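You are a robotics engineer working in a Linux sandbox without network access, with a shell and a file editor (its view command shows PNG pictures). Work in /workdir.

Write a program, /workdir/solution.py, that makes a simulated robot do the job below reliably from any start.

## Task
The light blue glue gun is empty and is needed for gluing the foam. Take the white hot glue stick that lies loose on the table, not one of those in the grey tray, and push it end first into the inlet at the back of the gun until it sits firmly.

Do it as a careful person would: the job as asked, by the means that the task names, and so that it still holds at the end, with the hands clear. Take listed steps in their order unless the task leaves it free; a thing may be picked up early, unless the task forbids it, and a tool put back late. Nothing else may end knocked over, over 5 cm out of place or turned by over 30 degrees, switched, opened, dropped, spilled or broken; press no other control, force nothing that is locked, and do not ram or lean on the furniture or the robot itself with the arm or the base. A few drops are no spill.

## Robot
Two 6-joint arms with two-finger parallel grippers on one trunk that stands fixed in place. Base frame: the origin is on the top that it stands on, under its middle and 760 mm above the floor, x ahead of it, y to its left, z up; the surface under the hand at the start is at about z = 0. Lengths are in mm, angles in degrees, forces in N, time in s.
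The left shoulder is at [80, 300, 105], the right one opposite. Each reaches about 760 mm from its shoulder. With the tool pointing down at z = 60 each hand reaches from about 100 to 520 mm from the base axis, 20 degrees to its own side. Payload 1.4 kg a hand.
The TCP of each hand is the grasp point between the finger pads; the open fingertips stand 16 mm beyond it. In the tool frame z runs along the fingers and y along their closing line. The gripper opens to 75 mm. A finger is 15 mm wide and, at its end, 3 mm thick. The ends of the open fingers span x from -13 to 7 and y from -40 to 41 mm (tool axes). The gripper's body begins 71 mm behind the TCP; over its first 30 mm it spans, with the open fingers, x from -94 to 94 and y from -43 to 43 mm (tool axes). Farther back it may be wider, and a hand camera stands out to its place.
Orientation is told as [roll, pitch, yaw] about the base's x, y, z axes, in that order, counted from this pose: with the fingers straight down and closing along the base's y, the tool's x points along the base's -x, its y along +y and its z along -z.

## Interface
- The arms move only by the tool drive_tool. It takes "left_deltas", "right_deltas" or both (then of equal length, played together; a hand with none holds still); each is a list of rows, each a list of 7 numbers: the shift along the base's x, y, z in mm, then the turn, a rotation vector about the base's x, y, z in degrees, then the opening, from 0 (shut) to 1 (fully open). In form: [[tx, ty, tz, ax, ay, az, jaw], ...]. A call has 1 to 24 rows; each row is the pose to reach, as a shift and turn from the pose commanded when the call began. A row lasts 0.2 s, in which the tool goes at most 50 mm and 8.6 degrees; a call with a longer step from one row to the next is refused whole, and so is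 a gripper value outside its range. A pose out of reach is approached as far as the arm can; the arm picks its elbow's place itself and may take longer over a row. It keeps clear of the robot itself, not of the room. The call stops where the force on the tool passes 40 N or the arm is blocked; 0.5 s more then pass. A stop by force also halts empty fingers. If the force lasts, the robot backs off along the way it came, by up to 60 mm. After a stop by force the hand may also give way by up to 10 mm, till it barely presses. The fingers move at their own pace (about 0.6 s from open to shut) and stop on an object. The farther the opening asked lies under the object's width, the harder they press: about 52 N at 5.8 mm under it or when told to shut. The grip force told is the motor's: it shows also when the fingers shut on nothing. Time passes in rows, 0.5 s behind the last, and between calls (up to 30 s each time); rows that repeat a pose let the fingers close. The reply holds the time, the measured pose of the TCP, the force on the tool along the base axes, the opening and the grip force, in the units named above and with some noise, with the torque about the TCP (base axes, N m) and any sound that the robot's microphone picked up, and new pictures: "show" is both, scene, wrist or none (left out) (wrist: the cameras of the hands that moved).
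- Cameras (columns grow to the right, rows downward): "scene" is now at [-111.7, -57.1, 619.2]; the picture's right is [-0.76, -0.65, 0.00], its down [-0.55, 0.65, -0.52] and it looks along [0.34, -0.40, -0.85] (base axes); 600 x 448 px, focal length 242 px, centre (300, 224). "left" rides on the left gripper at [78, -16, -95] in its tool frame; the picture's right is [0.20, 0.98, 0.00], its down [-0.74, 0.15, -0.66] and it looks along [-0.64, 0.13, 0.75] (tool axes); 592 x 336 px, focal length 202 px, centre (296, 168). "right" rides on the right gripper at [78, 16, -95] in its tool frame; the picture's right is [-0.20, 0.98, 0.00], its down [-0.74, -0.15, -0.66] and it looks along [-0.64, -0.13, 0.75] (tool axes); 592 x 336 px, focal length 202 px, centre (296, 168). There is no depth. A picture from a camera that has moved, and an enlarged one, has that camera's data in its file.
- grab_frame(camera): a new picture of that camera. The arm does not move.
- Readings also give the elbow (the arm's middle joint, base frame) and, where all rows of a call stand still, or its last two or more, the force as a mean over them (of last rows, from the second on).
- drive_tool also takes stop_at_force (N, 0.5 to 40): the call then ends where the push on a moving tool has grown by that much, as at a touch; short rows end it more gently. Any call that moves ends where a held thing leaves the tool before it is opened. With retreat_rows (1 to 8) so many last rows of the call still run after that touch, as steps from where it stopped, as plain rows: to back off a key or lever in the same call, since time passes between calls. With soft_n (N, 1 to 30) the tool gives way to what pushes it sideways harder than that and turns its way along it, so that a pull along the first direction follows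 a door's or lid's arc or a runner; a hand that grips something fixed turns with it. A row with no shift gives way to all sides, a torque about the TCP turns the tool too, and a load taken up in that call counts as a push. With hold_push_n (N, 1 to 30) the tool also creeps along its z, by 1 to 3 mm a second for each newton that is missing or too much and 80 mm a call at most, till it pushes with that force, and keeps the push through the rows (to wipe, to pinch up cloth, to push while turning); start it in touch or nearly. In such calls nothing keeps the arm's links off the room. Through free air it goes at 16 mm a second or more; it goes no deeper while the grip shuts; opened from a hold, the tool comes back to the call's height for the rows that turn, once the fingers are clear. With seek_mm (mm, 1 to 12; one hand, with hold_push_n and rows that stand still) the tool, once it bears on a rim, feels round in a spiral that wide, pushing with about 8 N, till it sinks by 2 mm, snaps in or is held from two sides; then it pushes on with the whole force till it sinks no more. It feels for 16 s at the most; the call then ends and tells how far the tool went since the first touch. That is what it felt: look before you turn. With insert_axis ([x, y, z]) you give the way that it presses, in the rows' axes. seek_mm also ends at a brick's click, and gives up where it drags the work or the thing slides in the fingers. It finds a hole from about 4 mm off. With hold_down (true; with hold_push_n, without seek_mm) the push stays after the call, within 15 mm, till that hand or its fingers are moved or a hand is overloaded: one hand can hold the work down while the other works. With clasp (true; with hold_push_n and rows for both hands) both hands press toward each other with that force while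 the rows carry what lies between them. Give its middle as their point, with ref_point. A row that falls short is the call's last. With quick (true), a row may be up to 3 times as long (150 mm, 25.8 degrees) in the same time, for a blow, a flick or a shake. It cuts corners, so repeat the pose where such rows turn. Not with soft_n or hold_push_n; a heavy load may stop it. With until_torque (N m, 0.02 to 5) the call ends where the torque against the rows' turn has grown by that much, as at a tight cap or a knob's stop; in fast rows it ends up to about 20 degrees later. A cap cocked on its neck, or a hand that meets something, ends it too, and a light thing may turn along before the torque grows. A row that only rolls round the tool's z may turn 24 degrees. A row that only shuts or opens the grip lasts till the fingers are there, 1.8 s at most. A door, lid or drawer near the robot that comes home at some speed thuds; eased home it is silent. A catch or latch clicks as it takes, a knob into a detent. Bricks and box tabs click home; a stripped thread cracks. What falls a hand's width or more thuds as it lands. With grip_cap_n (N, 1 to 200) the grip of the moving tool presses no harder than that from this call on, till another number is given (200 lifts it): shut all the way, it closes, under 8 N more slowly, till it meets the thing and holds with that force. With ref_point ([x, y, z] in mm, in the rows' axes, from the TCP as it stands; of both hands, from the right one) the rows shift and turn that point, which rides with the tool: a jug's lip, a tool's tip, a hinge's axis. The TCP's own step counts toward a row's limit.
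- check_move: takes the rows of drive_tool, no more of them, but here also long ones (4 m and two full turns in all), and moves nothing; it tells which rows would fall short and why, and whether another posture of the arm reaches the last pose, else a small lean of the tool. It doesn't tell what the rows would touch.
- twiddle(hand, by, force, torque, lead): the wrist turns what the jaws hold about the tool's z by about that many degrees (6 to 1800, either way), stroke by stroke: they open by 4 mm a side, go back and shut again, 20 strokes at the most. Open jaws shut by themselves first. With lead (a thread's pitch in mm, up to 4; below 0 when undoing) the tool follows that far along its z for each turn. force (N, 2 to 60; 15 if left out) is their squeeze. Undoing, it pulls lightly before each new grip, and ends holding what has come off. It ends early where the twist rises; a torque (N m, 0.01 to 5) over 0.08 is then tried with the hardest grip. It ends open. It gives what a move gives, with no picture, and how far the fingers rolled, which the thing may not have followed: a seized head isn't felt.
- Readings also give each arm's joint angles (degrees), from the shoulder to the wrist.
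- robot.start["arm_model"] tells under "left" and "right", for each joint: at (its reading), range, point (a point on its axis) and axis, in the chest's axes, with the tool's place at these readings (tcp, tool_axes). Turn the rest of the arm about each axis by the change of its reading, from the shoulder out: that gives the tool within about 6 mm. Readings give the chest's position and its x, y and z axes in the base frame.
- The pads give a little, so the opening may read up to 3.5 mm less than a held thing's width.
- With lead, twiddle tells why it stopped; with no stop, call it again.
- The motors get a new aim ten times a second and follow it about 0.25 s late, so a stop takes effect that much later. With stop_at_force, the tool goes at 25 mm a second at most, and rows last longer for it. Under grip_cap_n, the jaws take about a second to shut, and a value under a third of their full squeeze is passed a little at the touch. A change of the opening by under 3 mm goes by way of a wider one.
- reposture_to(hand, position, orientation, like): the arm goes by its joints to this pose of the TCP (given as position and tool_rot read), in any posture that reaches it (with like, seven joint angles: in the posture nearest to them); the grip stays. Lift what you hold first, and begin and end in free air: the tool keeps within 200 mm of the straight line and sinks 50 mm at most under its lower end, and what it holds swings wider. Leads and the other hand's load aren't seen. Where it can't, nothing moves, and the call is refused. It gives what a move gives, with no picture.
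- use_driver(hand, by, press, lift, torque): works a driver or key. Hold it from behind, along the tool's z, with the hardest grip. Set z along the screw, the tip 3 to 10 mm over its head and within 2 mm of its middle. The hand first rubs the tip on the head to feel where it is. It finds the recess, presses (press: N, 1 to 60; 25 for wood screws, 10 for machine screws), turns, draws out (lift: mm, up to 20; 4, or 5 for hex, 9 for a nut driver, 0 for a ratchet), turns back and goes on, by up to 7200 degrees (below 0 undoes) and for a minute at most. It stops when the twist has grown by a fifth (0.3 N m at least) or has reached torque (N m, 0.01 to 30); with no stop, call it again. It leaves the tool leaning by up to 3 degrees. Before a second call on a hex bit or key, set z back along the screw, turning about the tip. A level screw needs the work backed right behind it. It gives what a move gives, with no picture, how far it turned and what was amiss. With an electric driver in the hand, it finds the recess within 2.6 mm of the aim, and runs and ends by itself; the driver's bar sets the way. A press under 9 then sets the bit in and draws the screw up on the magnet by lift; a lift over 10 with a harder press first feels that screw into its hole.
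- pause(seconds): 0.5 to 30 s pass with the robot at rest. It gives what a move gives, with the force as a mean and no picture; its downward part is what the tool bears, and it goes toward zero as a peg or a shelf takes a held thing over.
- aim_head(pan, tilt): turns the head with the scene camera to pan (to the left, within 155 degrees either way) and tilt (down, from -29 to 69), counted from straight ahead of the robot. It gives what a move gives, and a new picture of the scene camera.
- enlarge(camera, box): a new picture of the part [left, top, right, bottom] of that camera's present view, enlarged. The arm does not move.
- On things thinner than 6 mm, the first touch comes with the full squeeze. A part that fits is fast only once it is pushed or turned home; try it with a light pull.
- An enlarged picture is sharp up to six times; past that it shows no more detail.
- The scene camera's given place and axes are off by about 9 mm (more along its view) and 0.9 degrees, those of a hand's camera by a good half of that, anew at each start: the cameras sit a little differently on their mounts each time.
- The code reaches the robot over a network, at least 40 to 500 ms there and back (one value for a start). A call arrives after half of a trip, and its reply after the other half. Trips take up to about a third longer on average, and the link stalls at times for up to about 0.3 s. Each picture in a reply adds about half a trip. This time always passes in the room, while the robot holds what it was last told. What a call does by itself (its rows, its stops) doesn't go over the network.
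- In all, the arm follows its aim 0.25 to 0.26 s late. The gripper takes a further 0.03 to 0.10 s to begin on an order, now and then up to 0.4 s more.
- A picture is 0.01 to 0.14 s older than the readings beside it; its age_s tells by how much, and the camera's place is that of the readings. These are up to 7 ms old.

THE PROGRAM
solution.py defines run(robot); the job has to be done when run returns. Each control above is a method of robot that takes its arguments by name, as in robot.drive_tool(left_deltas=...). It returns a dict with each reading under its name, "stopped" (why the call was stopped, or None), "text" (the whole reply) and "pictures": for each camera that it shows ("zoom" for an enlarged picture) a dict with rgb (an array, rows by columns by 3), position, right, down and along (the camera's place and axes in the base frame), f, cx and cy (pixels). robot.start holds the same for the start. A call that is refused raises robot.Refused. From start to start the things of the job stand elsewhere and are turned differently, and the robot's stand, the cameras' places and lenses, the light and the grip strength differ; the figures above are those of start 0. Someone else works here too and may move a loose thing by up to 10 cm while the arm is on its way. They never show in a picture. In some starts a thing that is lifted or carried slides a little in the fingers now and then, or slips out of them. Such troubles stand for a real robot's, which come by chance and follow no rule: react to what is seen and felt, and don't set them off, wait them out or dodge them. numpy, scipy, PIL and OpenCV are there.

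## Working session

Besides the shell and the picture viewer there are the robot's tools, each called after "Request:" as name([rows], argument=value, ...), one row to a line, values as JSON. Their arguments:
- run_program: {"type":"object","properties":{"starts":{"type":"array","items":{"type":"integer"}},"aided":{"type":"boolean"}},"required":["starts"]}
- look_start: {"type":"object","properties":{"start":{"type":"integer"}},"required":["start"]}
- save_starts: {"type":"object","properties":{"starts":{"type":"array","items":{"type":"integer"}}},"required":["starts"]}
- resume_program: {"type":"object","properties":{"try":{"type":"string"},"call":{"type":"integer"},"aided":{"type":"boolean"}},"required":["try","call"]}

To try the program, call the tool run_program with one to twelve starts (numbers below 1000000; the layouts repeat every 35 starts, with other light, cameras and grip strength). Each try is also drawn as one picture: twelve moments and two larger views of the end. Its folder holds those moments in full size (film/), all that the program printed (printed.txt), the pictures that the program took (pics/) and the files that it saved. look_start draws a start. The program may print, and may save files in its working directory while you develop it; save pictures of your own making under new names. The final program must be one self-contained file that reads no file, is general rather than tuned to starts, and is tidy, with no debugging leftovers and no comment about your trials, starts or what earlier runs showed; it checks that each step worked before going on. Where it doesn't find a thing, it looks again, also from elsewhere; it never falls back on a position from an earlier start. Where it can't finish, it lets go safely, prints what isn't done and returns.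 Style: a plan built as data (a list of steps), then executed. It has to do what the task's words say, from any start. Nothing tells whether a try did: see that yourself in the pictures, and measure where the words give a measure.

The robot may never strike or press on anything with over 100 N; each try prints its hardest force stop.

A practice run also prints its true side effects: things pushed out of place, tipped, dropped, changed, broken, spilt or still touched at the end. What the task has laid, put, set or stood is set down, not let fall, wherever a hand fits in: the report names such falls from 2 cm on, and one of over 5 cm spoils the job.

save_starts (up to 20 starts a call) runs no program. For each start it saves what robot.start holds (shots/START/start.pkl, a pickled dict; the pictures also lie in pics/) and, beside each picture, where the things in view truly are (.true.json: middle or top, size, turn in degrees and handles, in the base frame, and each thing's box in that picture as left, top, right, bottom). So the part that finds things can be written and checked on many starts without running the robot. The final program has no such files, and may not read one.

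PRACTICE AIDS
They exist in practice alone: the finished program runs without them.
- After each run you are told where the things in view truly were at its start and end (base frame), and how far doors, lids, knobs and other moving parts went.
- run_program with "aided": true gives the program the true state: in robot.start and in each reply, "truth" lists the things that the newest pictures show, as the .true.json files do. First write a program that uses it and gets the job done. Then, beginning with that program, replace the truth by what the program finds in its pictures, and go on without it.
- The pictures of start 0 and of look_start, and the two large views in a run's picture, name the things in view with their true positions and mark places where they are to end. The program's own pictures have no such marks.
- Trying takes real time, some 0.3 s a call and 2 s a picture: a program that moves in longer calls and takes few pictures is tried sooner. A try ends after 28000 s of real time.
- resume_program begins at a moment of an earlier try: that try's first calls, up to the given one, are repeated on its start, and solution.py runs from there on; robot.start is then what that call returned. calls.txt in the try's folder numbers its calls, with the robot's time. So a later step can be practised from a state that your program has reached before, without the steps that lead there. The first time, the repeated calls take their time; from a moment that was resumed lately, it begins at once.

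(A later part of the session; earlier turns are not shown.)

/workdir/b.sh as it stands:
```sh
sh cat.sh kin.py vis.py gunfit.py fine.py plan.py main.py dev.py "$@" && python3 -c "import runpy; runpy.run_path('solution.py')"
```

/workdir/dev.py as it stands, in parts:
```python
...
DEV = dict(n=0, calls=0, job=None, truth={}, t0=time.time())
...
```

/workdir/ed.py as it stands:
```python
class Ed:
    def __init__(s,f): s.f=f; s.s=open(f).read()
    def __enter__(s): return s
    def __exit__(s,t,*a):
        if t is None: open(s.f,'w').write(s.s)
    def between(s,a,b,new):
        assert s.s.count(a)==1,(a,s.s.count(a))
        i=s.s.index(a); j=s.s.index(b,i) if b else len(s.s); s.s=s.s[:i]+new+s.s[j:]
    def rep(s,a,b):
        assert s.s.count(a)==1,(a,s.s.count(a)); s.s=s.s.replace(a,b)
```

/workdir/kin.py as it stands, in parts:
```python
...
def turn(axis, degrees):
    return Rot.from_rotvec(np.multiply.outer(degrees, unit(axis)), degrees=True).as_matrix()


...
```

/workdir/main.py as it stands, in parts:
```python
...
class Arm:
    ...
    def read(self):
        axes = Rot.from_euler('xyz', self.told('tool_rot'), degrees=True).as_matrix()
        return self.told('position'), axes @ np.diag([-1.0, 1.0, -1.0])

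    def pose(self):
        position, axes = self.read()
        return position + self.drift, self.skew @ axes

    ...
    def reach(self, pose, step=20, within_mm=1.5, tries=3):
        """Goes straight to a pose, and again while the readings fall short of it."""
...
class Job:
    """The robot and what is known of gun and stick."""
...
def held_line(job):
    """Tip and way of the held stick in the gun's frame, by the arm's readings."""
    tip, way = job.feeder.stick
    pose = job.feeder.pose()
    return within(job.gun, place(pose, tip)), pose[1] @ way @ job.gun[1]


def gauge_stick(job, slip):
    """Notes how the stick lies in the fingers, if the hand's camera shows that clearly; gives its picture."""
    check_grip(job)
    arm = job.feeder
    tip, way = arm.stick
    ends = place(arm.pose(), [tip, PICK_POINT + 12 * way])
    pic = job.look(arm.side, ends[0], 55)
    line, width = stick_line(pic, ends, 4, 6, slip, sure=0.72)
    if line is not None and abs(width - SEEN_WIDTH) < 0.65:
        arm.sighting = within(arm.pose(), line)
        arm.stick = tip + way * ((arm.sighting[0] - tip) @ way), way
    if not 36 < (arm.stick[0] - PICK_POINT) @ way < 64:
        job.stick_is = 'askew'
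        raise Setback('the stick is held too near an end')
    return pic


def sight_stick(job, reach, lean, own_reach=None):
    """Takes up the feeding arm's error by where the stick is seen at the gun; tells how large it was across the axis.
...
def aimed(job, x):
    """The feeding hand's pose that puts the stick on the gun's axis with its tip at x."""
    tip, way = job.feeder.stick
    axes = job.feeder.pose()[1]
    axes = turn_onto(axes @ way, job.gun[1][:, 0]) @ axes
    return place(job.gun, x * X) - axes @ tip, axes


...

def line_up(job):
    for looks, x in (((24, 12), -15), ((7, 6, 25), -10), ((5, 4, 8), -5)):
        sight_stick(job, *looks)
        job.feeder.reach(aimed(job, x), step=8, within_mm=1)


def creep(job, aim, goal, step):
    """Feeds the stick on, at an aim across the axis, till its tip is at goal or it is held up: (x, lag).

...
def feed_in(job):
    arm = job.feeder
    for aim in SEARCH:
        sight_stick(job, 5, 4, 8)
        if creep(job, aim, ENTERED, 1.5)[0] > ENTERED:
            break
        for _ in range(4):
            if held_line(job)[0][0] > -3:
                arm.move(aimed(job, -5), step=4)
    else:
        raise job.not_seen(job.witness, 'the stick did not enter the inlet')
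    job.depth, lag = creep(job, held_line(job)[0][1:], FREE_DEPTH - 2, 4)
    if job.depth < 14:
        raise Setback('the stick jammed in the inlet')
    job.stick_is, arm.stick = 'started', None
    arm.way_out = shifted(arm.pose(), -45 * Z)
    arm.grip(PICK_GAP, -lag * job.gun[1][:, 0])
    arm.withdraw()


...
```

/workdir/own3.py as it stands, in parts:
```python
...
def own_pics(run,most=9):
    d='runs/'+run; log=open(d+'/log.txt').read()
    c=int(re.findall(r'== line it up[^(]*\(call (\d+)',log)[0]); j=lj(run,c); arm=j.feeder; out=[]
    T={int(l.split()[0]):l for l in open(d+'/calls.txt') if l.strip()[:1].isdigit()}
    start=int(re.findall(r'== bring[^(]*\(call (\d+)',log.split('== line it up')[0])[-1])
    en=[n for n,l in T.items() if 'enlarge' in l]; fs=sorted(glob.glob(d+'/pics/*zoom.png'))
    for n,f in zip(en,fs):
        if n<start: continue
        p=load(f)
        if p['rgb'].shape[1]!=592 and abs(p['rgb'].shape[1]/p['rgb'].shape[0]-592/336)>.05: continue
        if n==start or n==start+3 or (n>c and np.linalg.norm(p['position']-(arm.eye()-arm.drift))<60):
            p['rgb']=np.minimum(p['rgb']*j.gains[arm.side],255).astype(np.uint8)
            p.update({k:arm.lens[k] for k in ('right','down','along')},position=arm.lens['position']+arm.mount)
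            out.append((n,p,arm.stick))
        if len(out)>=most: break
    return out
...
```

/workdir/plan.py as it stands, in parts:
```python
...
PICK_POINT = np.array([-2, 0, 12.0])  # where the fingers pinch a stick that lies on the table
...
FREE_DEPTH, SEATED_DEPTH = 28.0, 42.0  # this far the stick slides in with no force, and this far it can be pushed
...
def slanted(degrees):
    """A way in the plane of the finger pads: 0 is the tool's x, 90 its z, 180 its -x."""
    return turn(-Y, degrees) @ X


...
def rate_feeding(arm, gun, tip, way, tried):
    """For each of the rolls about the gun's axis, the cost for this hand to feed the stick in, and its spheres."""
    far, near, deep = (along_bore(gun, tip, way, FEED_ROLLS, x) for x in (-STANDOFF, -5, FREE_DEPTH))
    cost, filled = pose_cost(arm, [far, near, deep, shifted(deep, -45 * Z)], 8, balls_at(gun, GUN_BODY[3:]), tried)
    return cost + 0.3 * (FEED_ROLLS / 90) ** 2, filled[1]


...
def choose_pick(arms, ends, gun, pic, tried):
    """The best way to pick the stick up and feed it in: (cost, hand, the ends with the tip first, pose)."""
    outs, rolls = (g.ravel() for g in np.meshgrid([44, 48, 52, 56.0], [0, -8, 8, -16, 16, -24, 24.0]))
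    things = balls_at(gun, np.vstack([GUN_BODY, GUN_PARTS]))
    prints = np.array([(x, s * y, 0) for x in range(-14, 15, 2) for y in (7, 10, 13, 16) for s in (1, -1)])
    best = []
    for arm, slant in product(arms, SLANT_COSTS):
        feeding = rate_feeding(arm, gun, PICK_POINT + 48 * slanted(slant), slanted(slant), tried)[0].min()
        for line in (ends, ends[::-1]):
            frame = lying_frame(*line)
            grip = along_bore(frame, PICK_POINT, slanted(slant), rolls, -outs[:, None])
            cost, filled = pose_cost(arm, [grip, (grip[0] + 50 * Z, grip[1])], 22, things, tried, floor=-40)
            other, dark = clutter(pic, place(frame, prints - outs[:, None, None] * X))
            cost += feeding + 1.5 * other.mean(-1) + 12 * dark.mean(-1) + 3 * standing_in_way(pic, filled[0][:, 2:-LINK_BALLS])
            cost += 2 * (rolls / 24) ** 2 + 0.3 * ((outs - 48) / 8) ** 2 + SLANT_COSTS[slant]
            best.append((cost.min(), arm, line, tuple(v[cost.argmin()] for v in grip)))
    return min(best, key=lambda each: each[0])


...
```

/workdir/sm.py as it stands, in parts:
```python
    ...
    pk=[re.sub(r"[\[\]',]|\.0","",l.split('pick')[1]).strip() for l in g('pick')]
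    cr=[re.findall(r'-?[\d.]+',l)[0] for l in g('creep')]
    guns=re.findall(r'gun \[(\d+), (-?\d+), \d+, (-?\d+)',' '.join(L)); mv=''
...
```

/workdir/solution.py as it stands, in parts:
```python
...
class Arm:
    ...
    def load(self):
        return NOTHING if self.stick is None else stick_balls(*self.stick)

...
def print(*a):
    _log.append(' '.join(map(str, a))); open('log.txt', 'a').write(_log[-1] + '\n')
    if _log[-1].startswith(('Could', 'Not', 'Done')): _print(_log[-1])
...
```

View /workdir/my/m.png

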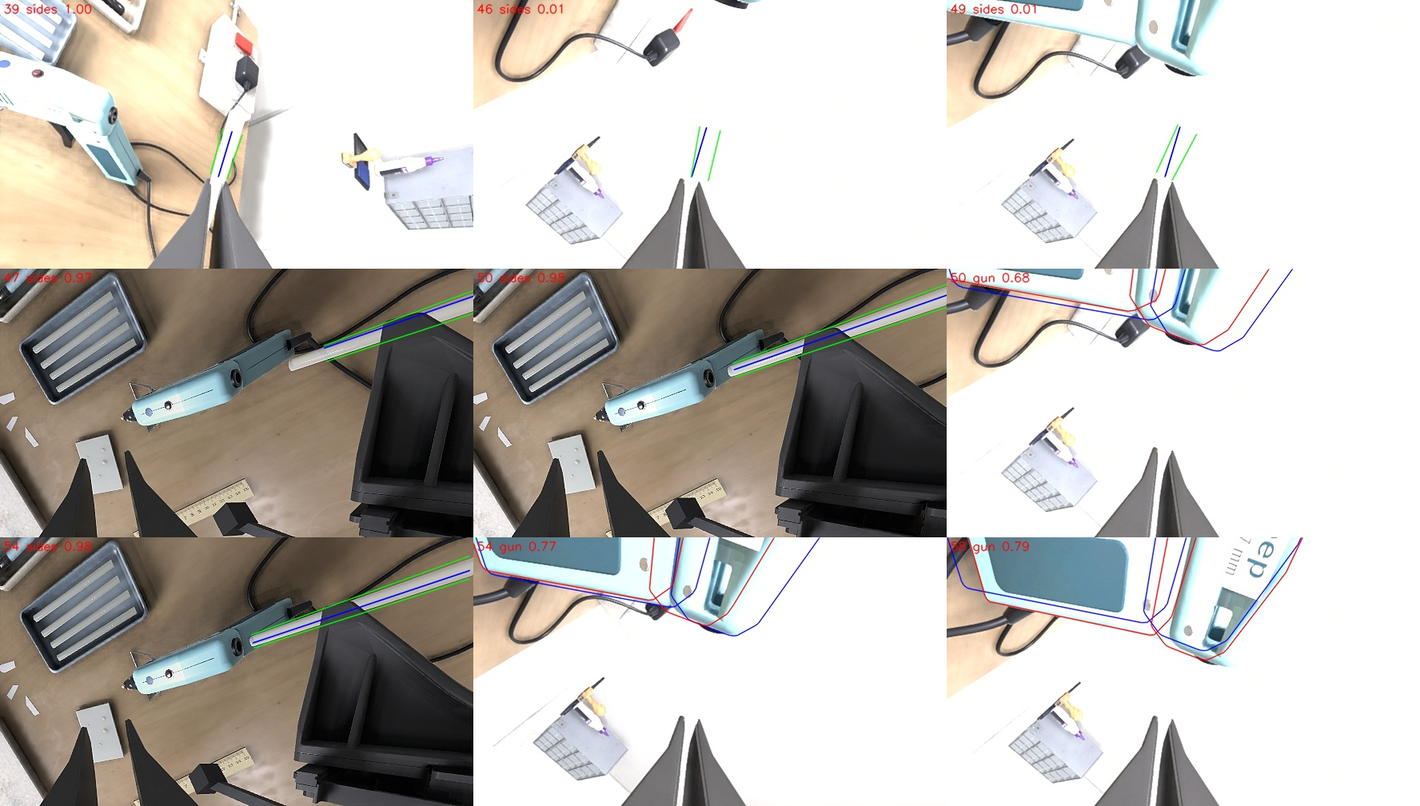

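```bash
cd /workdir && sh b.sh && cat > ve.py <<'E'
import glob,pickle,re,runpy,sys,os
import numpy as np
os.makedirs('/tmp/w',exist_ok=True)
G=runpy.run_path('solution.py')
for d in sorted(glob.glob('runs/038*')):
    fs=sorted(glob.glob(d+'/job*.pkl'),key=lambda f:int(re.findall(r'job(\d+)',f)[0]))
    i,job=pickle.load(open(fs[-1],'rb'))
    out=[]
    for s,a in job.arms.items():
        r=[]
        for sl in (-16,0,22):
            t=np.arange(30,120.)
            ok=G['inside'](a.lens,G['project'](a.lens,G['PICK_POINT']+t[:,None]*G['slanted'](sl)))
            r.append(t[ok].max())
        out.append(f"{s} {a.lens['position'].round(0)} f{a.lens['f']:.0f} {r} {a.lens_checked}")
    print(d[5:],*out)
E
python3 ve.py; grep -h "mount" runs/03[678]*/log.txt | sed 's/[][]//g' | awk '{print $3}' | sort -n | tr '\n' ' '
```

```text
038_start139 left [ 77. -15. -95.] f202 [np.float64(83.0), np.float64(79.0), np.float64(84.0)] True right [ 84.  16. -95.] f202 [np.float64(90.0), np.float64(86.0), np.float64(92.0)] True
038_start141 left [ 74. -16. -84.] f202 [np.float64(80.0), np.float64(76.0), np.float64(82.0)] True right [  81.   13. -105.] f202 [np.float64(87.0), np.float64(83.0), np.float64(89.0)] True
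038_start143 left [ 80. -18. -99.] f202 [np.float64(86.0), np.float64(82.0), np.float64(88.0)] True right [  85.   14. -107.] f202 [np.float64(91.0), np.float64(87.0), np.float64(93.0)] True
038_start146 left [  82.  -19. -100.] f202 [np.float64(89.0), np.float64(85.0), np.float64(91.0)] True right [ 73.  13. -91.] f202 [np.float64(78.0), np.float64(75.0), np.float64(80.0)] True
038_start148 left [ 78. -15. -97.] f202 [np.float64(84.0), np.float64(80.0), np.float64(86.0)] True right [ 65.  15. -89.] f202 [np.float64(70.0), np.float64(67.0), np.float64(71.0)] True
038_start150 left [  75.  -13. -100.] f202 [np.float64(80.0), np.float64(76.0), np.float64(81.0)] True right [ 69.  10. -93.] f202 [np.float64(73.0), np.float64(70.0), np.float64(74.0)] True
038_start152 left [ 70. -22. -94.] f202 [np.float64(77.0), np.float64(74.0), np.float64(79.0)] True right [ 78.  19. -99.] f202 [np.float64(85.0), np.float64(81.0), np.float64(86.0)] True
038_start73 left [ 83. -19. -99.] f202 [np.float64(90.0), np.float64(86.0), np.float64(92.0)] True right [ 84.  15. -99.] f202 [np.float64(90.0), np.float64(86.0), np.float64(92.0)] True
-13.4 -9.4 -7.1 -6.9 -6.7 -6.6 -5.3 -5.3 -5.3 -5.2 -4.6 -4.6 -4.4 -4.3 -4.3 -3.8 -3.7 -3.4 -3.2 -3.2 -3. -2.8 -2.7 -2.3 -2.3 -2.2 -2.2 -1.8 -1.6 -1.6 -1.4 -1.2 -0.7 -0.3 -0.1 -0.1 -0. 0.1 0.2 0.2 0.9 0.9 1.1 1.1 1.1 1.6 1.6 1.7 2.1 3.2 3.4 3.7 3.8 3.8 3.9 4.6 4.9 5.3 5.4 5.6 5.6 5.6 6.8 10.1 
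```

```bash
cd /workdir && cat > fs.py <<'E'
import sys,glob,re
# usage: fs.py RUNPREFIX.. : one entry per feed: side roll witness creeps
rows=[]
for pre in sys.argv[1:]:
  for d in sorted(glob.glob(f'runs/{pre}*')):
    try: L=open(d+'/log.txt').read().split('\n')
    except Exception: continue
    side=None;cur=None
    for l in L:
        l=l.strip()
        if l.startswith('pick '): side=l.split()[2]+l.split()[3]
        if l.startswith('view '): view=re.sub(r"[\[\]'(),]|\.0 "," ",l[5:]).split()
        if l.startswith('== line it up'): cur=[d.split('start')[1],side,view,0,'',[]]; rows.append(cur)
        if cur and l.startswith('creep'):
            x=float(re.findall(r'-?[\d.]+',l)[0])
            if x<7: cur[3]+=1
            else: cur[4]='in'; cur=None
        elif cur and l.startswith('Could'): cur[4]=l.split(':')[1][:28]; cur=None
for r in sorted(rows,key=lambda r:abs(float(r[2][0]))): print(r[0],r[1],*r[2],'|',r[3],r[4])
E
python3 fs.py 035 036 037 038
```

```text
41 l-8 0 hand 73 0.54 | 0 in
77 l-8 0 head 37 0.42 | 0 in
95 r-16 0 hand -67 0.26 | 6  the stick did not enter the
137 r0 0 hand -62 0.55 | 0 in
139 r-8 0 hand -74 0.42 | 0 in
146 l-8 0 hand 69 0.42 | 0 in
73 l-8 -10 hand 75 0.51 | 0 in
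85 r-8 10 hand -76 0.48 | 0 in
100 r0 10 hand -77 0.5 | 0 in
102 r0 10 hand 67 0.68 | 0  the stick was not seen at t
102 r0 10 hand 89 0.82 | 2 in
77 l-16 10 head 37 0.42 | 0 in
97 r0 -10 hand -65 0.22 | 0 in
98 r8 -10 head -46 0.58 | 0 in
119 r0 10 hand -67 0.34 | 0 in
137 r0 10 hand 66 0.66 | 0  the stick was not seen at t
143 l-8 -10 hand 62 0.19 | 0  the stick was not seen at t
146 l-8 10 head 41 0.29 | 0  the gun is not where it was
148 r0 -10 hand -77 0.52 | 0  the stick was not seen at t
148 r0 10 hand -77 0.52 | 0  the hand does not see the i
152 l-8 -10 hand -60 0.48 | 0 in
101 l-8 20 head 33 0.38 | 0 in
95 r-16 -20 hand -71 0.35 | 0  the stick was not seen at t
110 r0 20 hand -83 0.63 | 0 in
139 r-8 -20 hand -61 0.13 | 0  the hand does not see the i
148 r0 -20 head -46 0.58 | 0  the gun is not where it was
148 r0 -20 hand -46 0.22 | 0  the hand does not see the i
150 r8 -20 head -42 0.37 | 0 in
95 r-16 30 head -11 -0.06 | 0  the stick was not seen at t
96 r22 -30 hand -52 0.15 | 0 in
107 r0 -30 head -37 0.35 | 0 in
114 r16 -30 hand -46 0.08 | 0 in
143 l-8 -30 hand -44 0.57 | 0  the hand does not see the i
152 l0 -30 hand -50 0.61 | 0  the stick was not seen at t
103 r8 -40 hand -32 -0.27 | 0  the stick was not seen at t
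95 r-16 -40 hand -53 -0.02 | 0 in
97 r0 -40 head -31 0.17 | 0  the stick was not seen at t
73 l-8 -40 hand -44 0.57 | 0 in
103 r8 -50 hand -7 -0.08 | 0 in
89 l0 -50 hand -20 0.12 | 0 in
139 r-8 -50 head -19 0.05 | 6  the stick did not enter the
139 r-8 -50 head -19 0.05 | 0 in
141 l-8 -50 hand -18 0.66 | 0 in
87 l-8 -60 hand -17 0.55 | 0 in
92 r-8 -60 head -12 -0.04 | 0 in
95 r-16 -60 head -10 -0.08 | 0  the hand does not see the i
95 r-16 -60 head -11 -0.06 | 0  the hand does not see the i
95 r8 -60 head -11 -0.06 | 0 in
99 l-8 -60 hand -18 0.65 | 0 in
105 l-8 -60 hand -17 0.68 | 0 in
125 r8 -60 head -12 -0.03 | 0 in
128 r0 -60 head -14 -0.06 | 0 in
130 r-8 -60 head -11 -0.11 | 0 in
148 r0 60 hand 19 0.79 | 5 in
73 l-8 -70 hand -8 0.39 | 6  the stick did not enter the
109 l-8 -70 hand -7 0.3 | 0 in
143 l-8 -70 hand -9 0.39 | 6  the stick did not enter the
152 l0 -70 hand -16 0.54 | 0  the hand does not see the i
129 l0 -80 hand -5 0.38 | 0 in
143 r8 -80 hand -9 0.13 | 0 in
```

```bash
cd /workdir && cat trouble.py && cat > /tmp/e1.py <<'E'
import sys; sys.path.insert(0,'/workdir')
from ed import Ed
with Ed('plan.py') as e:
    e.rep("""    outs, rolls = (g.ravel() for g in np.meshgrid([44, 48, 52, 56.0], [0, -8, 8, -16, 16, -24, 24.0]))
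""","""    spares, rolls = (g.ravel() for g in np.meshgrid([-4, 0, 4, 8.0], [0, -8, 8, -16, 16, -24, 24.0]))
""")
    e.rep("""        feeding = rate_feeding(arm, gun, PICK_POINT + 48 * slanted(slant), slanted(slant), tried)[0].min()
""","""        outs = spares + np.clip(arm.lens['position'][0] - 28, 44, 48)  # so that its camera sees past the tip
        feeding = rate_feeding(arm, gun, PICK_POINT + 48 * slanted(slant), slanted(slant), tried)[0].min()
""")
    e.rep("0.3 * ((outs - 48) / 8) ** 2","0.3 * (spares / 8) ** 2")
with Ed('main.py') as e:
    e.rep("""def line_up(job):
    for looks, x in (((24, 12), -15), ((7, 6, 25), -10), ((5, 4, 8), -5)):
        sight_stick(job, *looks)
        job.feeder.reach(aimed(job, x), step=8, within_mm=1)
""","""def line_up(job):
    \"\"\"Comes up to the inlet in stages, the first so near that the feeding hand's camera sees the gun's back.\"\"\"
    arm = job.feeder
    first = np.clip(arm.lens['position'][0] - arm.stick[0][0] - 19, 8, 15)
    for looks, gap in zip([(24, 12), (7, 6, 25), (5, 4, 8)], np.linspace(first, 5, 3)):
        sight_stick(job, *looks)
        arm.reach(aimed(job, -gap), step=8, within_mm=1)
""")
    e.rep("if not 36 < (arm.stick[0] - PICK_POINT) @ way < 64:","if not 34 < (arm.stick[0] - PICK_POINT) @ way < 64:")
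    e.rep("""    job.depth, lag = creep(job, held_line(job)[0][1:], FREE_DEPTH - 2, 4)
""","""    room = np.linalg.norm(arm.stick[0] - PICK_POINT) - 17  # till the fingers meet the gun
    job.depth, lag = creep(job, held_line(job)[0][1:], min(FREE_DEPTH - 2, room), 4)
""")
E
python3 /tmp/e1.py; cat > trouble2.py <<'E'
# development only: the stick is dropped in mid-carry, or the belief of how it lies in the fingers is changed
_T = dict(rng=None, count=0, done=0)
def _slip(old):
    def call(job, control, **k):
        if _T['rng'] is None:
            _T['rng'] = np.random.default_rng(int(job.robot.start['pictures']['scene']['rgb'].sum()) % 100000)
            _T['drop'] = _T['rng'].random() < 0.65; _T['at'] = int(_T['rng'].integers(1, 9))
        r = old(job, control, **k)
        a = job.feeder
        if job.stick_is == 'held' and control == 'drive_tool' and a.side + '_deltas' in k and _T['done'] < (1 if _T['drop'] else 3):
            _T['count'] += 1
            if _T['count'] >= _T['at']:
                _T['done'] += 1; _T['count'] = 0
                if _T['drop']:
                    print('Could not (TROUBLE) drop at', a.pose()[0].round(), DEV.get('step'))
                    old(job, 'drive_tool', **{a.side + '_deltas': [[0, 0, 0, 0, 0, 0, 0.25]] * 4})
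                    r = old(job, 'drive_tool', **{a.side + '_deltas': [[0, 0, 0, 0, 0, 0, 0.0]] * 4})
                else:
                    tip, way = a.stick; d, t = _T['rng'].uniform(-7, 7), _T['rng'].uniform(-7, 7)
                    w = turn(Y, t) @ way; new = PICK_POINT + ((tip - PICK_POINT) @ way + d) * w
                    a.stick = new, w; a.sighting = np.array([new, PICK_POINT + 12 * w])
                    print(f'Could not (TROUBLE) slide {d:.1f} mm {t:.1f} deg', DEV.get('step'))
        return r
    return call
Job.call = _slip(Job.call)
E
sh b.sh trouble2.py
```

```text
# development only: make the program's belief wrong, as if a thing had been moved
import zlib
_T = dict(done=False)
def _shift(job):
    seed = zlib.crc32(job.head['rgb'][::50, ::50].tobytes()); g = np.random.default_rng(seed)
    return g, flat(g.uniform(0, 360)) * g.uniform(45, 100), g.uniform(-25, 25)
def _after(name, act):
    k = [s.name for s in PLAN].index(name); old = PLAN[k].act
    def new(job):
        old(job)
        if not _T['done']: _T['done'] = True; act(job)
    PLAN[k] = PLAN[k]._replace(act=new)
def _moved(job):
    g, d, a = _shift(job)
    if g.uniform() < 0.5:
        m = job.ends.mean(0); job.ends = m + d + (job.ends - m) @ turn(Z, a).T; _print('TROUBLE stick', d, a)
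    else:
        job.gun = job.gun[0] + d, turn(Z, a) @ job.gun[1]; _print('TROUBLE gun', d, a)
_after('find the loose stick', _moved)
```

Request:
run_program(starts=[153,155,157,158,160,163,166,169], aided=true)

```text
start 153: the program ran to its end; ended at 2084 s after 1615 calls; force stops 0; side effects: glue stick on the floor; pen red was pushed out of place; picture: runs/039_start153/film.png
truly, at the start (base frame, mm): glue gun inlet top [300.0, -208.0, 69.0], turned -143.0 degrees; bamboo board middle [361.0, 284.0, 8.0], turned -97.0 degrees; glue gun cord middle [345.0, -340.0, 6.0]; card fence middle [300.0, 300.0, 16.0], turned -126.0 degrees; felt pen middle [301.0, 237.0, 21.0], turned -37.0 degrees; wire stand middle [344.0, -200.0, 9.0], turned to -0.0 degrees (shut 0.0, open 125.0); glue gun middle [282.0, -211.0, 53.0], turned 10.0 degrees; glue gun trigger middle [289.0, -210.0, 29.0], turned to -0.0 degrees (shut 0.0, open 24.0); glue gun plug middle [558.0, -370.0, 45.0], turned -90.0 degrees; long foam slab middle [565.0, 270.0, 11.0], turned -96.0 degrees; foam crumb middle [545.0, 398.0, 3.0], turned -25.0 degrees; pen cap middle [254.0, 174.0, 22.0], turned -37.0 degrees; foam crumb middle [508.0, 152.0, 3.0], turned -75.0 degrees; pen cap middle [540.0, -167.0, 10.0], turned 179.0 degrees; pen cap middle [570.0, -171.0, 10.0], turned 180.0 degrees; hot glue stick middle [430.0, -85.0, 7.0], turned -5.0 degrees
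truly, at the end (base frame, mm): glue gun inlet top [300.0, -208.0, 69.0], turned -143.0 degrees; glue gun middle [282.0, -211.0, 53.0], turned 10.0 degrees; card fence middle [300.0, 300.0, 16.0], turned -126.0 degrees; felt pen middle [301.0, 237.0, 21.0], turned -37.0 degrees; glue gun trigger middle [289.0, -210.0, 29.0], turned to -0.0 degrees (shut 0.0, open 24.0); pen cap middle [254.0, 174.0, 22.0], turned -37.0 degrees; bamboo board middle [361.0, 284.0, 8.0], turned -97.0 degrees; glue gun cord middle [345.0, -340.0, 6.0]
truly, parts that move: wire stand turns from 0 (shut) to 125 (open) degrees: -0 at the start, -0 to -0 on the way, -0 at the end; glue gun trigger turns from 0 (shut) to 24 (open) degrees: -0 at the start, -0 to -0 on the way, -0 at the end; socket switch turns from -11 (shut) to 11 (open) degrees: -11 at the start, -11 to -11 on the way, -11 at the end
Could not (TROUBLE) drop at [ 228. -220.  131.] line it up with the inlet
Could not line it up with the inlet: the stick is not in the fingers.
Could not pick the stick up: the stick is not where it was.
Could not pick the stick up: the stick is not where it was.
Could not pick the stick up: the stick is not where it was.
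Could not pick the stick up: the stick is not where it was.
Could not pick the stick up: the stick is not where it was.
Could not pick the stick up: the stick is not where it was.
Could not pick the stick up: the stick is not where it was.
Could not pick the stick up: the stick is not where it was.
Could not pick the stick up: the stick is not where it was.
Could not pick the stick up: the stick is not where it was.
Could not pick the stick up: the stick is not where it was.
Could not pick the stick up: the stick is not where it was.
Could not pick the stick up: the stick is not where it was.
Could not pick the stick up: the stick is not where it was.
Could not pick the stick up: the stick is not where it was.
Could not pick the stick up: the stick is not where it was.
Could not pick the stick up: the stick is not in the fingers.
Could not pick the stick up: the stick is not where it was.
Could not find the loose stick: no loose glue stick was found.
Not done: the stick is not in the gun.

start 155: the program ran to its end; ended at 249 s after 162 calls; force stops 0; side effects: none; picture: runs/039_start155/film.png
truly, at the start (base frame, mm): hot glue stick middle [526.0, -242.0, 4.0], turned 16.0 degrees; glue gun inlet top [335.0, -244.0, 71.0], turned 114.0 degrees; glue gun middle [336.0, -225.0, 55.0], turned -94.0 degrees; bamboo board middle [361.0, 284.0, 8.0], turned -97.0 degrees; glue gun cord middle [356.0, -304.0, 7.0]; glue gun trigger middle [336.0, -234.0, 31.0], turned to -0.0 degrees (shut 0.0, open 24.0); wire stand middle [332.0, -290.0, 12.0], turned to -0.0 degrees (shut 0.0, open 125.0); card fence middle [300.0, 300.0, 16.0], turned -126.0 degrees; felt pen middle [301.0, 237.0, 21.0], turned -37.0 degrees; glue gun plug middle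 [558.0, -370.0, 45.0], turned -90.0 degrees; long foam slab middle [565.0, 270.0, 11.0], turned -96.0 degrees; foam crumb middle [545.0, 398.0, 3.0], turned -25.0 degrees; pen cap middle [254.0, 174.0, 22.0], turned -37.0 degrees; foam crumb middle [508.0, 152.0, 3.0], turned -75.0 degrees; pen cap middle [540.0, -167.0, 10.0], turned 179.0 degrees; pen cap middle [570.0, -171.0, 10.0], turned 180.0 degrees
truly, at the end (base frame, mm): hot glue stick middle [338.0, -202.0, 99.0], turned 114.0 degrees; glue gun inlet top [332.0, -243.0, 71.0], turned 111.0 degrees; glue gun middle [335.0, -225.0, 55.0], turned -97.0 degrees; glue gun trigger middle [333.0, -234.0, 31.0], turned to -0.0 degrees (shut 0.0, open 24.0); card fence middle [300.0, 300.0, 16.0], turned -126.0 degrees; felt pen middle [301.0, 237.0, 21.0], turned -37.0 degrees; wire stand middle [326.0, -289.0, 12.0], turned to -0.0 degrees (shut 0.0, open 125.0); pen cap middle [254.0, 174.0, 22.0], turned -37.0 degrees; glue gun cord middle [357.0, -304.0, 7.0]; bamboo board middle [361.0, 284.0, 8.0], turned -97.0 degrees
truly, parts that move: glue gun trigger turns from 0 (shut) to 24 (open) degrees: -0 at the start, -0 to -0 on the way, -0 at the end; wire stand turns from 0 (shut) to 125 (open) degrees: -0 at the start, -0 to -0 on the way, -0 at the end; socket switch turns from -11 (shut) to 11 (open) degrees: -11 at the start, -11 to -11 on the way, -11 at the end
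Could not (TROUBLE) drop at [ 512. -234.   56.] pick the stick up
Could not pick the stick up: the stick is not in the fingers.
Done: the stick sits firmly in the gun.

start 157: the program ran to its end; ended at 217 s after 167 calls; force stops 0; side effects: none; picture: runs/039_start157/film.png
truly, at the start (base frame, mm): glue gun inlet top [346.0, -156.0, 69.0], turned -100.0 degrees; bamboo board middle [361.0, 284.0, 8.0], turned -97.0 degrees; glue gun cord middle [348.0, -342.0, 6.0]; card fence middle [300.0, 300.0, 16.0], turned -126.0 degrees; glue gun middle [335.0, -171.0, 53.0], turned 53.0 degrees; felt pen middle [301.0, 237.0, 21.0], turned -37.0 degrees; glue gun trigger middle [340.0, -165.0, 29.0], turned to -0.0 degrees (shut 0.0, open 24.0); glue gun plug middle [558.0, -370.0, 45.0], turned -90.0 degrees; long foam slab middle [565.0, 270.0, 11.0], turned -96.0 degrees; wire stand middle [373.0, -121.0, 9.0], turned to -0.0 degrees (shut 0.0, open 125.0); pen cap middle [254.0, 174.0, 22.0], turned -37.0 degrees; foam crumb middle [508.0, 152.0, 3.0], turned -75.0 degrees; pen cap middle [540.0, -167.0, 10.0], turned 179.0 degrees; pen cap middle [570.0, -171.0, 10.0], turned 180.0 degrees; hot glue stick middle [430.0, -85.0, 7.0], turned -5.0 degrees; hot glue stick middle [446.0, -87.0, 7.0], turned -4.0 degrees
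truly, at the end (base frame, mm): hot glue stick middle [322.0, -191.0, 97.0], turned 152.0 degrees; glue gun inlet top [346.0, -158.0, 69.0], turned -99.0 degrees; card fence middle [300.0, 300.0, 16.0], turned -126.0 degrees; felt pen middle [301.0, 237.0, 21.0], turned -37.0 degrees; glue gun middle [335.0, -173.0, 53.0], turned 53.0 degrees; pen cap middle [254.0, 174.0, 22.0], turned -37.0 degrees; bamboo board middle [361.0, 284.0, 8.0], turned -97.0 degrees; glue gun trigger middle [340.0, -166.0, 29.0], turned to -0.0 degrees (shut 0.0, open 24.0); glue gun cord middle [348.0, -342.0, 6.0]
truly, parts that move: glue gun trigger turns from 0 (shut) to 24 (open) degrees: -0 at the start, -0 to -0 on the way, -0 at the end; wire stand turns from 0 (shut) to 125 (open) degrees: -0 at the start, -0 to 0.1 on the way, -0 at the end
Could not (TROUBLE) drop at [167. -44.  56.] pick the stick up
Could not pick the stick up: the stick is not in the fingers.
Done: the stick sits firmly in the gun.

start 158: the program ran to its end; ended at 430 s after 418 calls; force stops 0; side effects: none; picture: runs/039_start158/film.png
truly, at the start (base frame, mm): glue gun inlet top [298.0, -179.0, 69.0], turned -89.0 degrees; bamboo board middle [361.0, 284.0, 8.0], turned -97.0 degrees; card fence middle [300.0, 300.0, 16.0], turned -126.0 degrees; glue gun cord middle [346.0, -351.0, 6.0]; felt pen middle [301.0, 237.0, 21.0], turned -37.0 degrees; glue gun middle [290.0, -196.0, 53.0], turned 64.0 degrees; glue gun trigger middle [293.0, -188.0, 29.0], turned to -0.0 degrees (shut 0.0, open 24.0); long foam slab middle [565.0, 270.0, 11.0], turned -96.0 degrees; glue gun plug middle [558.0, -370.0, 45.0], turned -90.0 degrees; foam crumb middle [545.0, 398.0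, 3.0], turned -25.0 degrees; foam crumb middle [508.0, 152.0, 3.0], turned -75.0 degrees; pen cap middle [254.0, 174.0, 22.0], turned -37.0 degrees; pen cap middle [540.0, -167.0, 10.0], turned 179.0 degrees; pen cap middle [570.0, -171.0, 10.0], turned 180.0 degrees; hot glue stick middle [430.0, -85.0, 7.0], turned -5.0 degrees; hot glue stick middle [446.0, -87.0, 7.0], turned -4.0 degrees
truly, at the end (base frame, mm): hot glue stick middle [303.0, -150.0, 97.0], turned 36.0 degrees; glue gun inlet top [321.0, -113.0, 69.0], turned -91.0 degrees; card fence middle [300.0, 300.0, 16.0], turned -126.0 degrees; felt pen middle [301.0, 237.0, 21.0], turned -37.0 degrees; glue gun middle [313.0, -129.0, 53.0], turned 62.0 degrees; pen cap middle [254.0, 174.0, 22.0], turned -37.0 degrees; bamboo board middle [361.0, 284.0, 8.0], turned -97.0 degrees; glue gun cord middle [346.0, -333.0, 6.0]; glue gun trigger middle [316.0, -122.0, 29.0], turned to -0.0 degrees (shut 0.0, open 24.0)
truly, parts that move: glue gun trigger turns from 0 (shut) to 24 (open) degrees: -0 at the start, -0 to -0 on the way, -0 at the end; wire stand turns from 0 (shut) to 125 (open) degrees: -0 at the start, -0 to -0 on the way, -0 at the end; socket switch turns from -11 (shut) to 11 (open) degrees: -11 at the start, -11 to -11 on the way, -11 at the end
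Could not (TROUBLE) slide 6.3 mm 4.1 deg line it up with the inlet
Could not (TROUBLE) slide -1.4 mm 6.0 deg line it up with the inlet
Could not (TROUBLE) slide 0.6 mm 1.5 deg feed it in
Could not feed it in: the gun is not where it was.
Could not line it up with the inlet: the stick was not seen at the inlet.
Done: the stick sits firmly in the gun.

start 160: the program ran to its end; ended at 433 s after 345 calls; force stops 0; side effects: none; picture: runs/039_start160/film.png
truly, at the start (base frame, mm): hot glue stick middle [318.0, -358.0, 6.0], turned -164.0 degrees; glue gun inlet top [304.0, -167.0, 69.0], turned 28.0 degrees; glue gun cord middle [372.0, -278.0, 6.0]; bamboo board middle [361.0, 334.0, 8.0], turned -97.0 degrees; felt pen middle [301.0, 287.0, 21.0], turned -37.0 degrees; card fence middle [300.0, 350.0, 16.0], turned -126.0 degrees; glue gun middle [323.0, -167.0, 53.0], turned -179.0 degrees; glue gun plug middle [558.0, -320.0, 45.0], turned -90.0 degrees; foam crumb middle [508.0, 202.0, 3.0], turned -75.0 degrees; pen cap middle [254.0, 224.0, 22.0], turned -37.0 degrees; long foam slab middle [565.0, 320.0, 11.0], turned -96.0 degrees; wire stand middle [259.0, -167.0, 9.0], turned to -0.0 degrees (shut 0.0, open 125.0); card offcut middle [438.0, 95.0, 0.0], turned -70.0 degrees; small foam block middle [538.0, 135.0, 11.0], turned -81.0 degrees; card offcut middle [410.0, 86.0, 0.0], turned 0.0 degrees; socket switch middle [637.0, -320.0, 38.0], turned to -11.0 degrees (shut -11.0, open 11.0)
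truly, at the end (base frame, mm): hot glue stick middle [334.0, -163.0, 97.0], turned -36.0 degrees; glue gun inlet top [293.0, -165.0, 69.0], turned 30.0 degrees; glue gun middle [311.0, -165.0, 53.0], turned -177.0 degrees; felt pen middle [301.0, 287.0, 21.0], turned -37.0 degrees; pen cap middle [254.0, 224.0, 22.0], turned -37.0 degrees; glue gun trigger middle [303.0, -165.0, 29.0], turned to -0.0 degrees (shut 0.0, open 24.0); card fence middle [300.0, 350.0, 16.0], turned -126.0 degrees; glue gun cord middle [372.0, -279.0, 6.0]; wire stand middle [248.0, -167.0, 9.0], turned to -0.0 degrees (shut 0.0, open 125.0); bamboo board middle [361.0, 334.0, 8.0], turned -97.0 degrees
truly, parts that move: wire stand turns from 0 (shut) to 125 (open) degrees: -0 at the start, -0 to -0 on the way, -0 at the end; socket switch turns from -11 (shut) to 11 (open) degrees: -11 at the start, -11 to -11 on the way, -11 at the end; glue gun trigger turns from 0 (shut) to 24 (open) degrees: -0 at the start, -0 to -0 on the way, -0 at the end
Could not (TROUBLE) drop at [ 379. -161.  141.] bring the stick behind the inlet
Could not line it up with the inlet: the stick is not in the fingers.
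Done: the stick sits firmly in the gun.

start 163: the program ran to its end; ended at 299 s after 177 calls; force stops 0; side effects: none; picture: runs/039_start163/film.png
truly, at the start (base frame, mm): hot glue stick middle [348.0, -387.0, 4.0], turned -71.0 degrees; glue gun inlet top [325.0, -197.0, 69.0], turned 30.0 degrees; bamboo board middle [361.0, 284.0, 8.0], turned -97.0 degrees; glue gun cord middle [378.0, -318.0, 7.0]; glue gun middle [343.0, -196.0, 53.0], turned -177.0 degrees; card fence middle [300.0, 300.0, 16.0], turned -126.0 degrees; felt pen middle [301.0, 237.0, 21.0], turned -37.0 degrees; glue gun trigger middle [335.0, -196.0, 29.0], turned to -0.0 degrees (shut 0.0, open 24.0); wire stand middle [280.0, -199.0, 9.0], turned to -0.0 degrees (shut 0.0, open 125.0); long foam slab middle [565.0, 270.0, 11.0], turned -96.0 degrees; glue gun plug middle [558.0, -370.0, 45.0], turned -90.0 degrees; foam crumb middle [545.0, 398.0, 3.0], turned -25.0 degrees; foam crumb middle [508.0, 152.0, 3.0], turned -75.0 degrees; pen cap middle [540.0, -167.0, 10.0], turned 179.0 degrees; pen cap middle [570.0, -171.0, 10.0], turned 180.0 degrees; hot glue stick middle [430.0, -85.0, 7.0], turned -5.0 degrees
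truly, at the end (base frame, mm): hot glue stick middle [364.0, -194.0, 97.0], turned -93.0 degrees; glue gun inlet top [323.0, -198.0, 69.0], turned 32.0 degrees; card fence middle [300.0, 300.0, 16.0], turned -126.0 degrees; felt pen middle [301.0, 237.0, 21.0], turned -37.0 degrees; pen cap middle [254.0, 174.0, 22.0], turned -37.0 degrees; glue gun middle [342.0, -196.0, 53.0], turned -176.0 degrees; bamboo board middle [361.0, 284.0, 8.0], turned -97.0 degrees; glue gun trigger middle [334.0, -197.0, 29.0], turned to -0.0 degrees (shut 0.0, open 24.0)
truly, parts that move: glue gun trigger turns from 0 (shut) to 24 (open) degrees: -0 at the start, -0 to -0 on the way, -0 at the end; wire stand turns from 0 (shut) to 125 (open) degrees: -0 at the start, -0 to -0 on the way, -0 at the end; socket switch turns from -11 (shut) to 11 (open) degrees: -11 at the start, -11 to -11 on the way, -11 at the end
Could not (TROUBLE) drop at [ 389. -206.  133.] line it up with the inlet
Could not feed it in: the stick is not in the fingers.
Done: the stick sits firmly in the gun.

start 166: the program ran to its end; ended at 187 s after 137 calls; force stops 1, the hardest at 46 N; side effects: none; picture: runs/039_start166/film.png
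truly, at the start (base frame, mm): hot glue stick middle [240.0, -391.0, 3.0], turned -178.0 degrees; glue gun inlet top [227.0, -201.0, 69.0], turned 30.0 degrees; bamboo board middle [361.0, 284.0, 8.0], turned -97.0 degrees; card fence middle [300.0, 300.0, 16.0], turned -126.0 degrees; felt pen middle [301.0, 237.0, 21.0], turned -37.0 degrees; long foam slab middle [565.0, 270.0, 11.0], turned -96.0 degrees; foam crumb middle [545.0, 398.0, 3.0], turned -25.0 degrees; pen cap middle [254.0, 174.0, 22.0], turned -37.0 degrees; foam crumb middle [508.0, 152.0, 3.0], turned -75.0 degrees; craft chick middle [581.0, 436.0, 38.0], turned -104.0 degrees; small foam block middle [538.0, 85.0, 11.0], turned -81.0 degrees; card offcut middle [438.0, 45.0, 0.0], turned -70.0 degrees; foam egg middle [552.0, 515.0, 27.0], turned -160.0 degrees; card offcut middle [410.0, 36.0, 0.0], turned 0.0 degrees; foam wing middle [660.0, 346.0, 5.0], turned -110.0 degrees; foam wing middle [667.0, 311.0, 5.0], turned 75.0 degrees
truly, at the end (base frame, mm): hot glue stick middle [264.0, -201.0, 98.0], turned 102.0 degrees; glue gun inlet top [223.0, -202.0, 69.0], turned 30.0 degrees; glue gun middle [242.0, -201.0, 53.0], turned -177.0 degrees; glue gun trigger middle [234.0, -202.0, 29.0], turned to -0.0 degrees (shut 0.0, open 24.0); card fence middle [300.0, 300.0, 16.0], turned -126.0 degrees; felt pen middle [301.0, 237.0, 21.0], turned -37.0 degrees; glue gun cord middle [359.0, -329.0, 6.0]; pen cap middle [254.0, 174.0, 22.0], turned -37.0 degrees; wire stand middle [179.0, -204.0, 9.0], turned to -0.0 degrees (shut 0.0, open 125.0); bamboo board middle [361.0, 284.0, 8.0], turned -97.0 degrees
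truly, parts that move: wire stand turns from 0 (shut) to 125 (open) degrees: -0 at the start, -0 to -0 on the way, -0 at the end; glue gun trigger turns from 0 (shut) to 24 (open) degrees: -0 at the start, -0 to -0 on the way, -0 at the end; socket switch turns from -11 (shut) to 11 (open) degrees: -11 at the start, -11 to -11 on the way, -11 at the end
Could not (TROUBLE) slide -5.7 mm -4.3 deg line it up with the inlet
Could not (TROUBLE) slide 3.8 mm -3.5 deg feed it in
Could not (TROUBLE) slide -2.2 mm 1.7 deg feed it in
Done: the stick sits firmly in the gun.

start 169: the program ran to its end; ended at 1859 s after 1560 calls; force stops 0; side effects: glue stick on the floor; picture: runs/039_start169/film.png
truly, at the start (base frame, mm): glue gun inlet top [288.0, -170.0, 69.0], turned -95.0 degrees; bamboo board middle [311.0, 284.0, 8.0], turned -97.0 degrees; glue gun plug middle [508.0, -370.0, 45.0], turned -90.0 degrees; glue gun cord middle [297.0, -345.0, 6.0]; long foam slab middle [515.0, 270.0, 11.0], turned -96.0 degrees; glue gun middle [278.0, -185.0, 53.0], turned 58.0 degrees; card fence middle [250.0, 300.0, 16.0], turned -126.0 degrees; glue gun trigger middle [282.0, -179.0, 29.0], turned to -0.0 degrees (shut 0.0, open 24.0); pen cap middle [490.0, -167.0, 10.0], turned 179.0 degrees; felt pen middle [251.0, 237.0, 21.0], turned -37.0 degrees; foam crumb middle [458.0, 152.0, 3.0], turned -75.0 degrees; pen cap middle [520.0, -171.0, 10.0], turned 180.0 degrees; craft chick middle [531.0, 436.0, 38.0], turned -104.0 degrees; socket switch middle [587.0, -370.0, 38.0], turned to -11.0 degrees (shut -11.0, open 11.0); pen cap middle [550.0, -167.0, 10.0], turned -180.0 degrees; hot glue stick middle [396.0, -87.0, 7.0], turned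 -4.0 degrees
truly, at the end (base frame, mm): glue gun inlet top [288.0, -170.0, 69.0], turned -95.0 degrees; glue gun middle [278.0, -185.0, 53.0], turned 58.0 degrees; glue gun trigger middle [282.0, -179.0, 29.0], turned to -0.0 degrees (shut 0.0, open 24.0); glue gun cord middle [297.0, -345.0, 6.0]; card fence middle [250.0, 300.0, 16.0], turned -126.0 degrees; felt pen middle [251.0, 237.0, 21.0], turned -37.0 degrees; bamboo board middle [311.0, 284.0, 8.0], turned -97.0 degrees; pen cap middle [204.0, 174.0, 22.0], turned -37.0 degrees; glue gun plug middle [508.0, -370.0, 45.0], turned -90.0 degrees
truly, parts that move: glue gun trigger turns from 0 (shut) to 24 (open) degrees: -0 at the start, -0 to -0 on the way, -0 at the end; socket switch turns from -11 (shut) to 11 (open) degrees: -11 at the start, -11 to -11 on the way, -11 at the end; wire stand turns from 0 (shut) to 125 (open) degrees: -0 at the start, -0 to -0 on the way, -0 at the end
Could not (TROUBLE) drop at [ 250. -223.  129.] line it up with the inlet
Could not feed it in: the stick is not in the fingers.
Could not pick the stick up: the stick is not where it was.
Could not pick the stick up: the stick is not where it was.
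Could not pick the stick up: the stick is not where it was.
Could not pick the stick up: the stick is not where it was.
Could not pick the stick up: the left hand met something.
Could not pick the stick up: the stick is not where it was.
Could not pick the stick up: the stick is not where it was.
Could not pick the stick up: the stick is not where it was.
Could not pick the stick up: the stick is not where it was.
Could not pick the stick up: the stick is not where it was.
Could not pick the stick up: the stick is not where it was.
Could not find the loose stick: no loose glue stick was found.
Could not pick the stick up: the stick is not where it was.
Could not pick the stick up: the stick is not where it was.
Could not pick the stick up: the stick is not where it was.
Could not pick the stick up: the stick is not where it was.
Could not pick the stick up: the stick is not where it was.
Could not pick the stick up: the stick is not where it was.
Could not pick the stick up: the stick is not where it was.
Not done: the stick is not in the gun.
```

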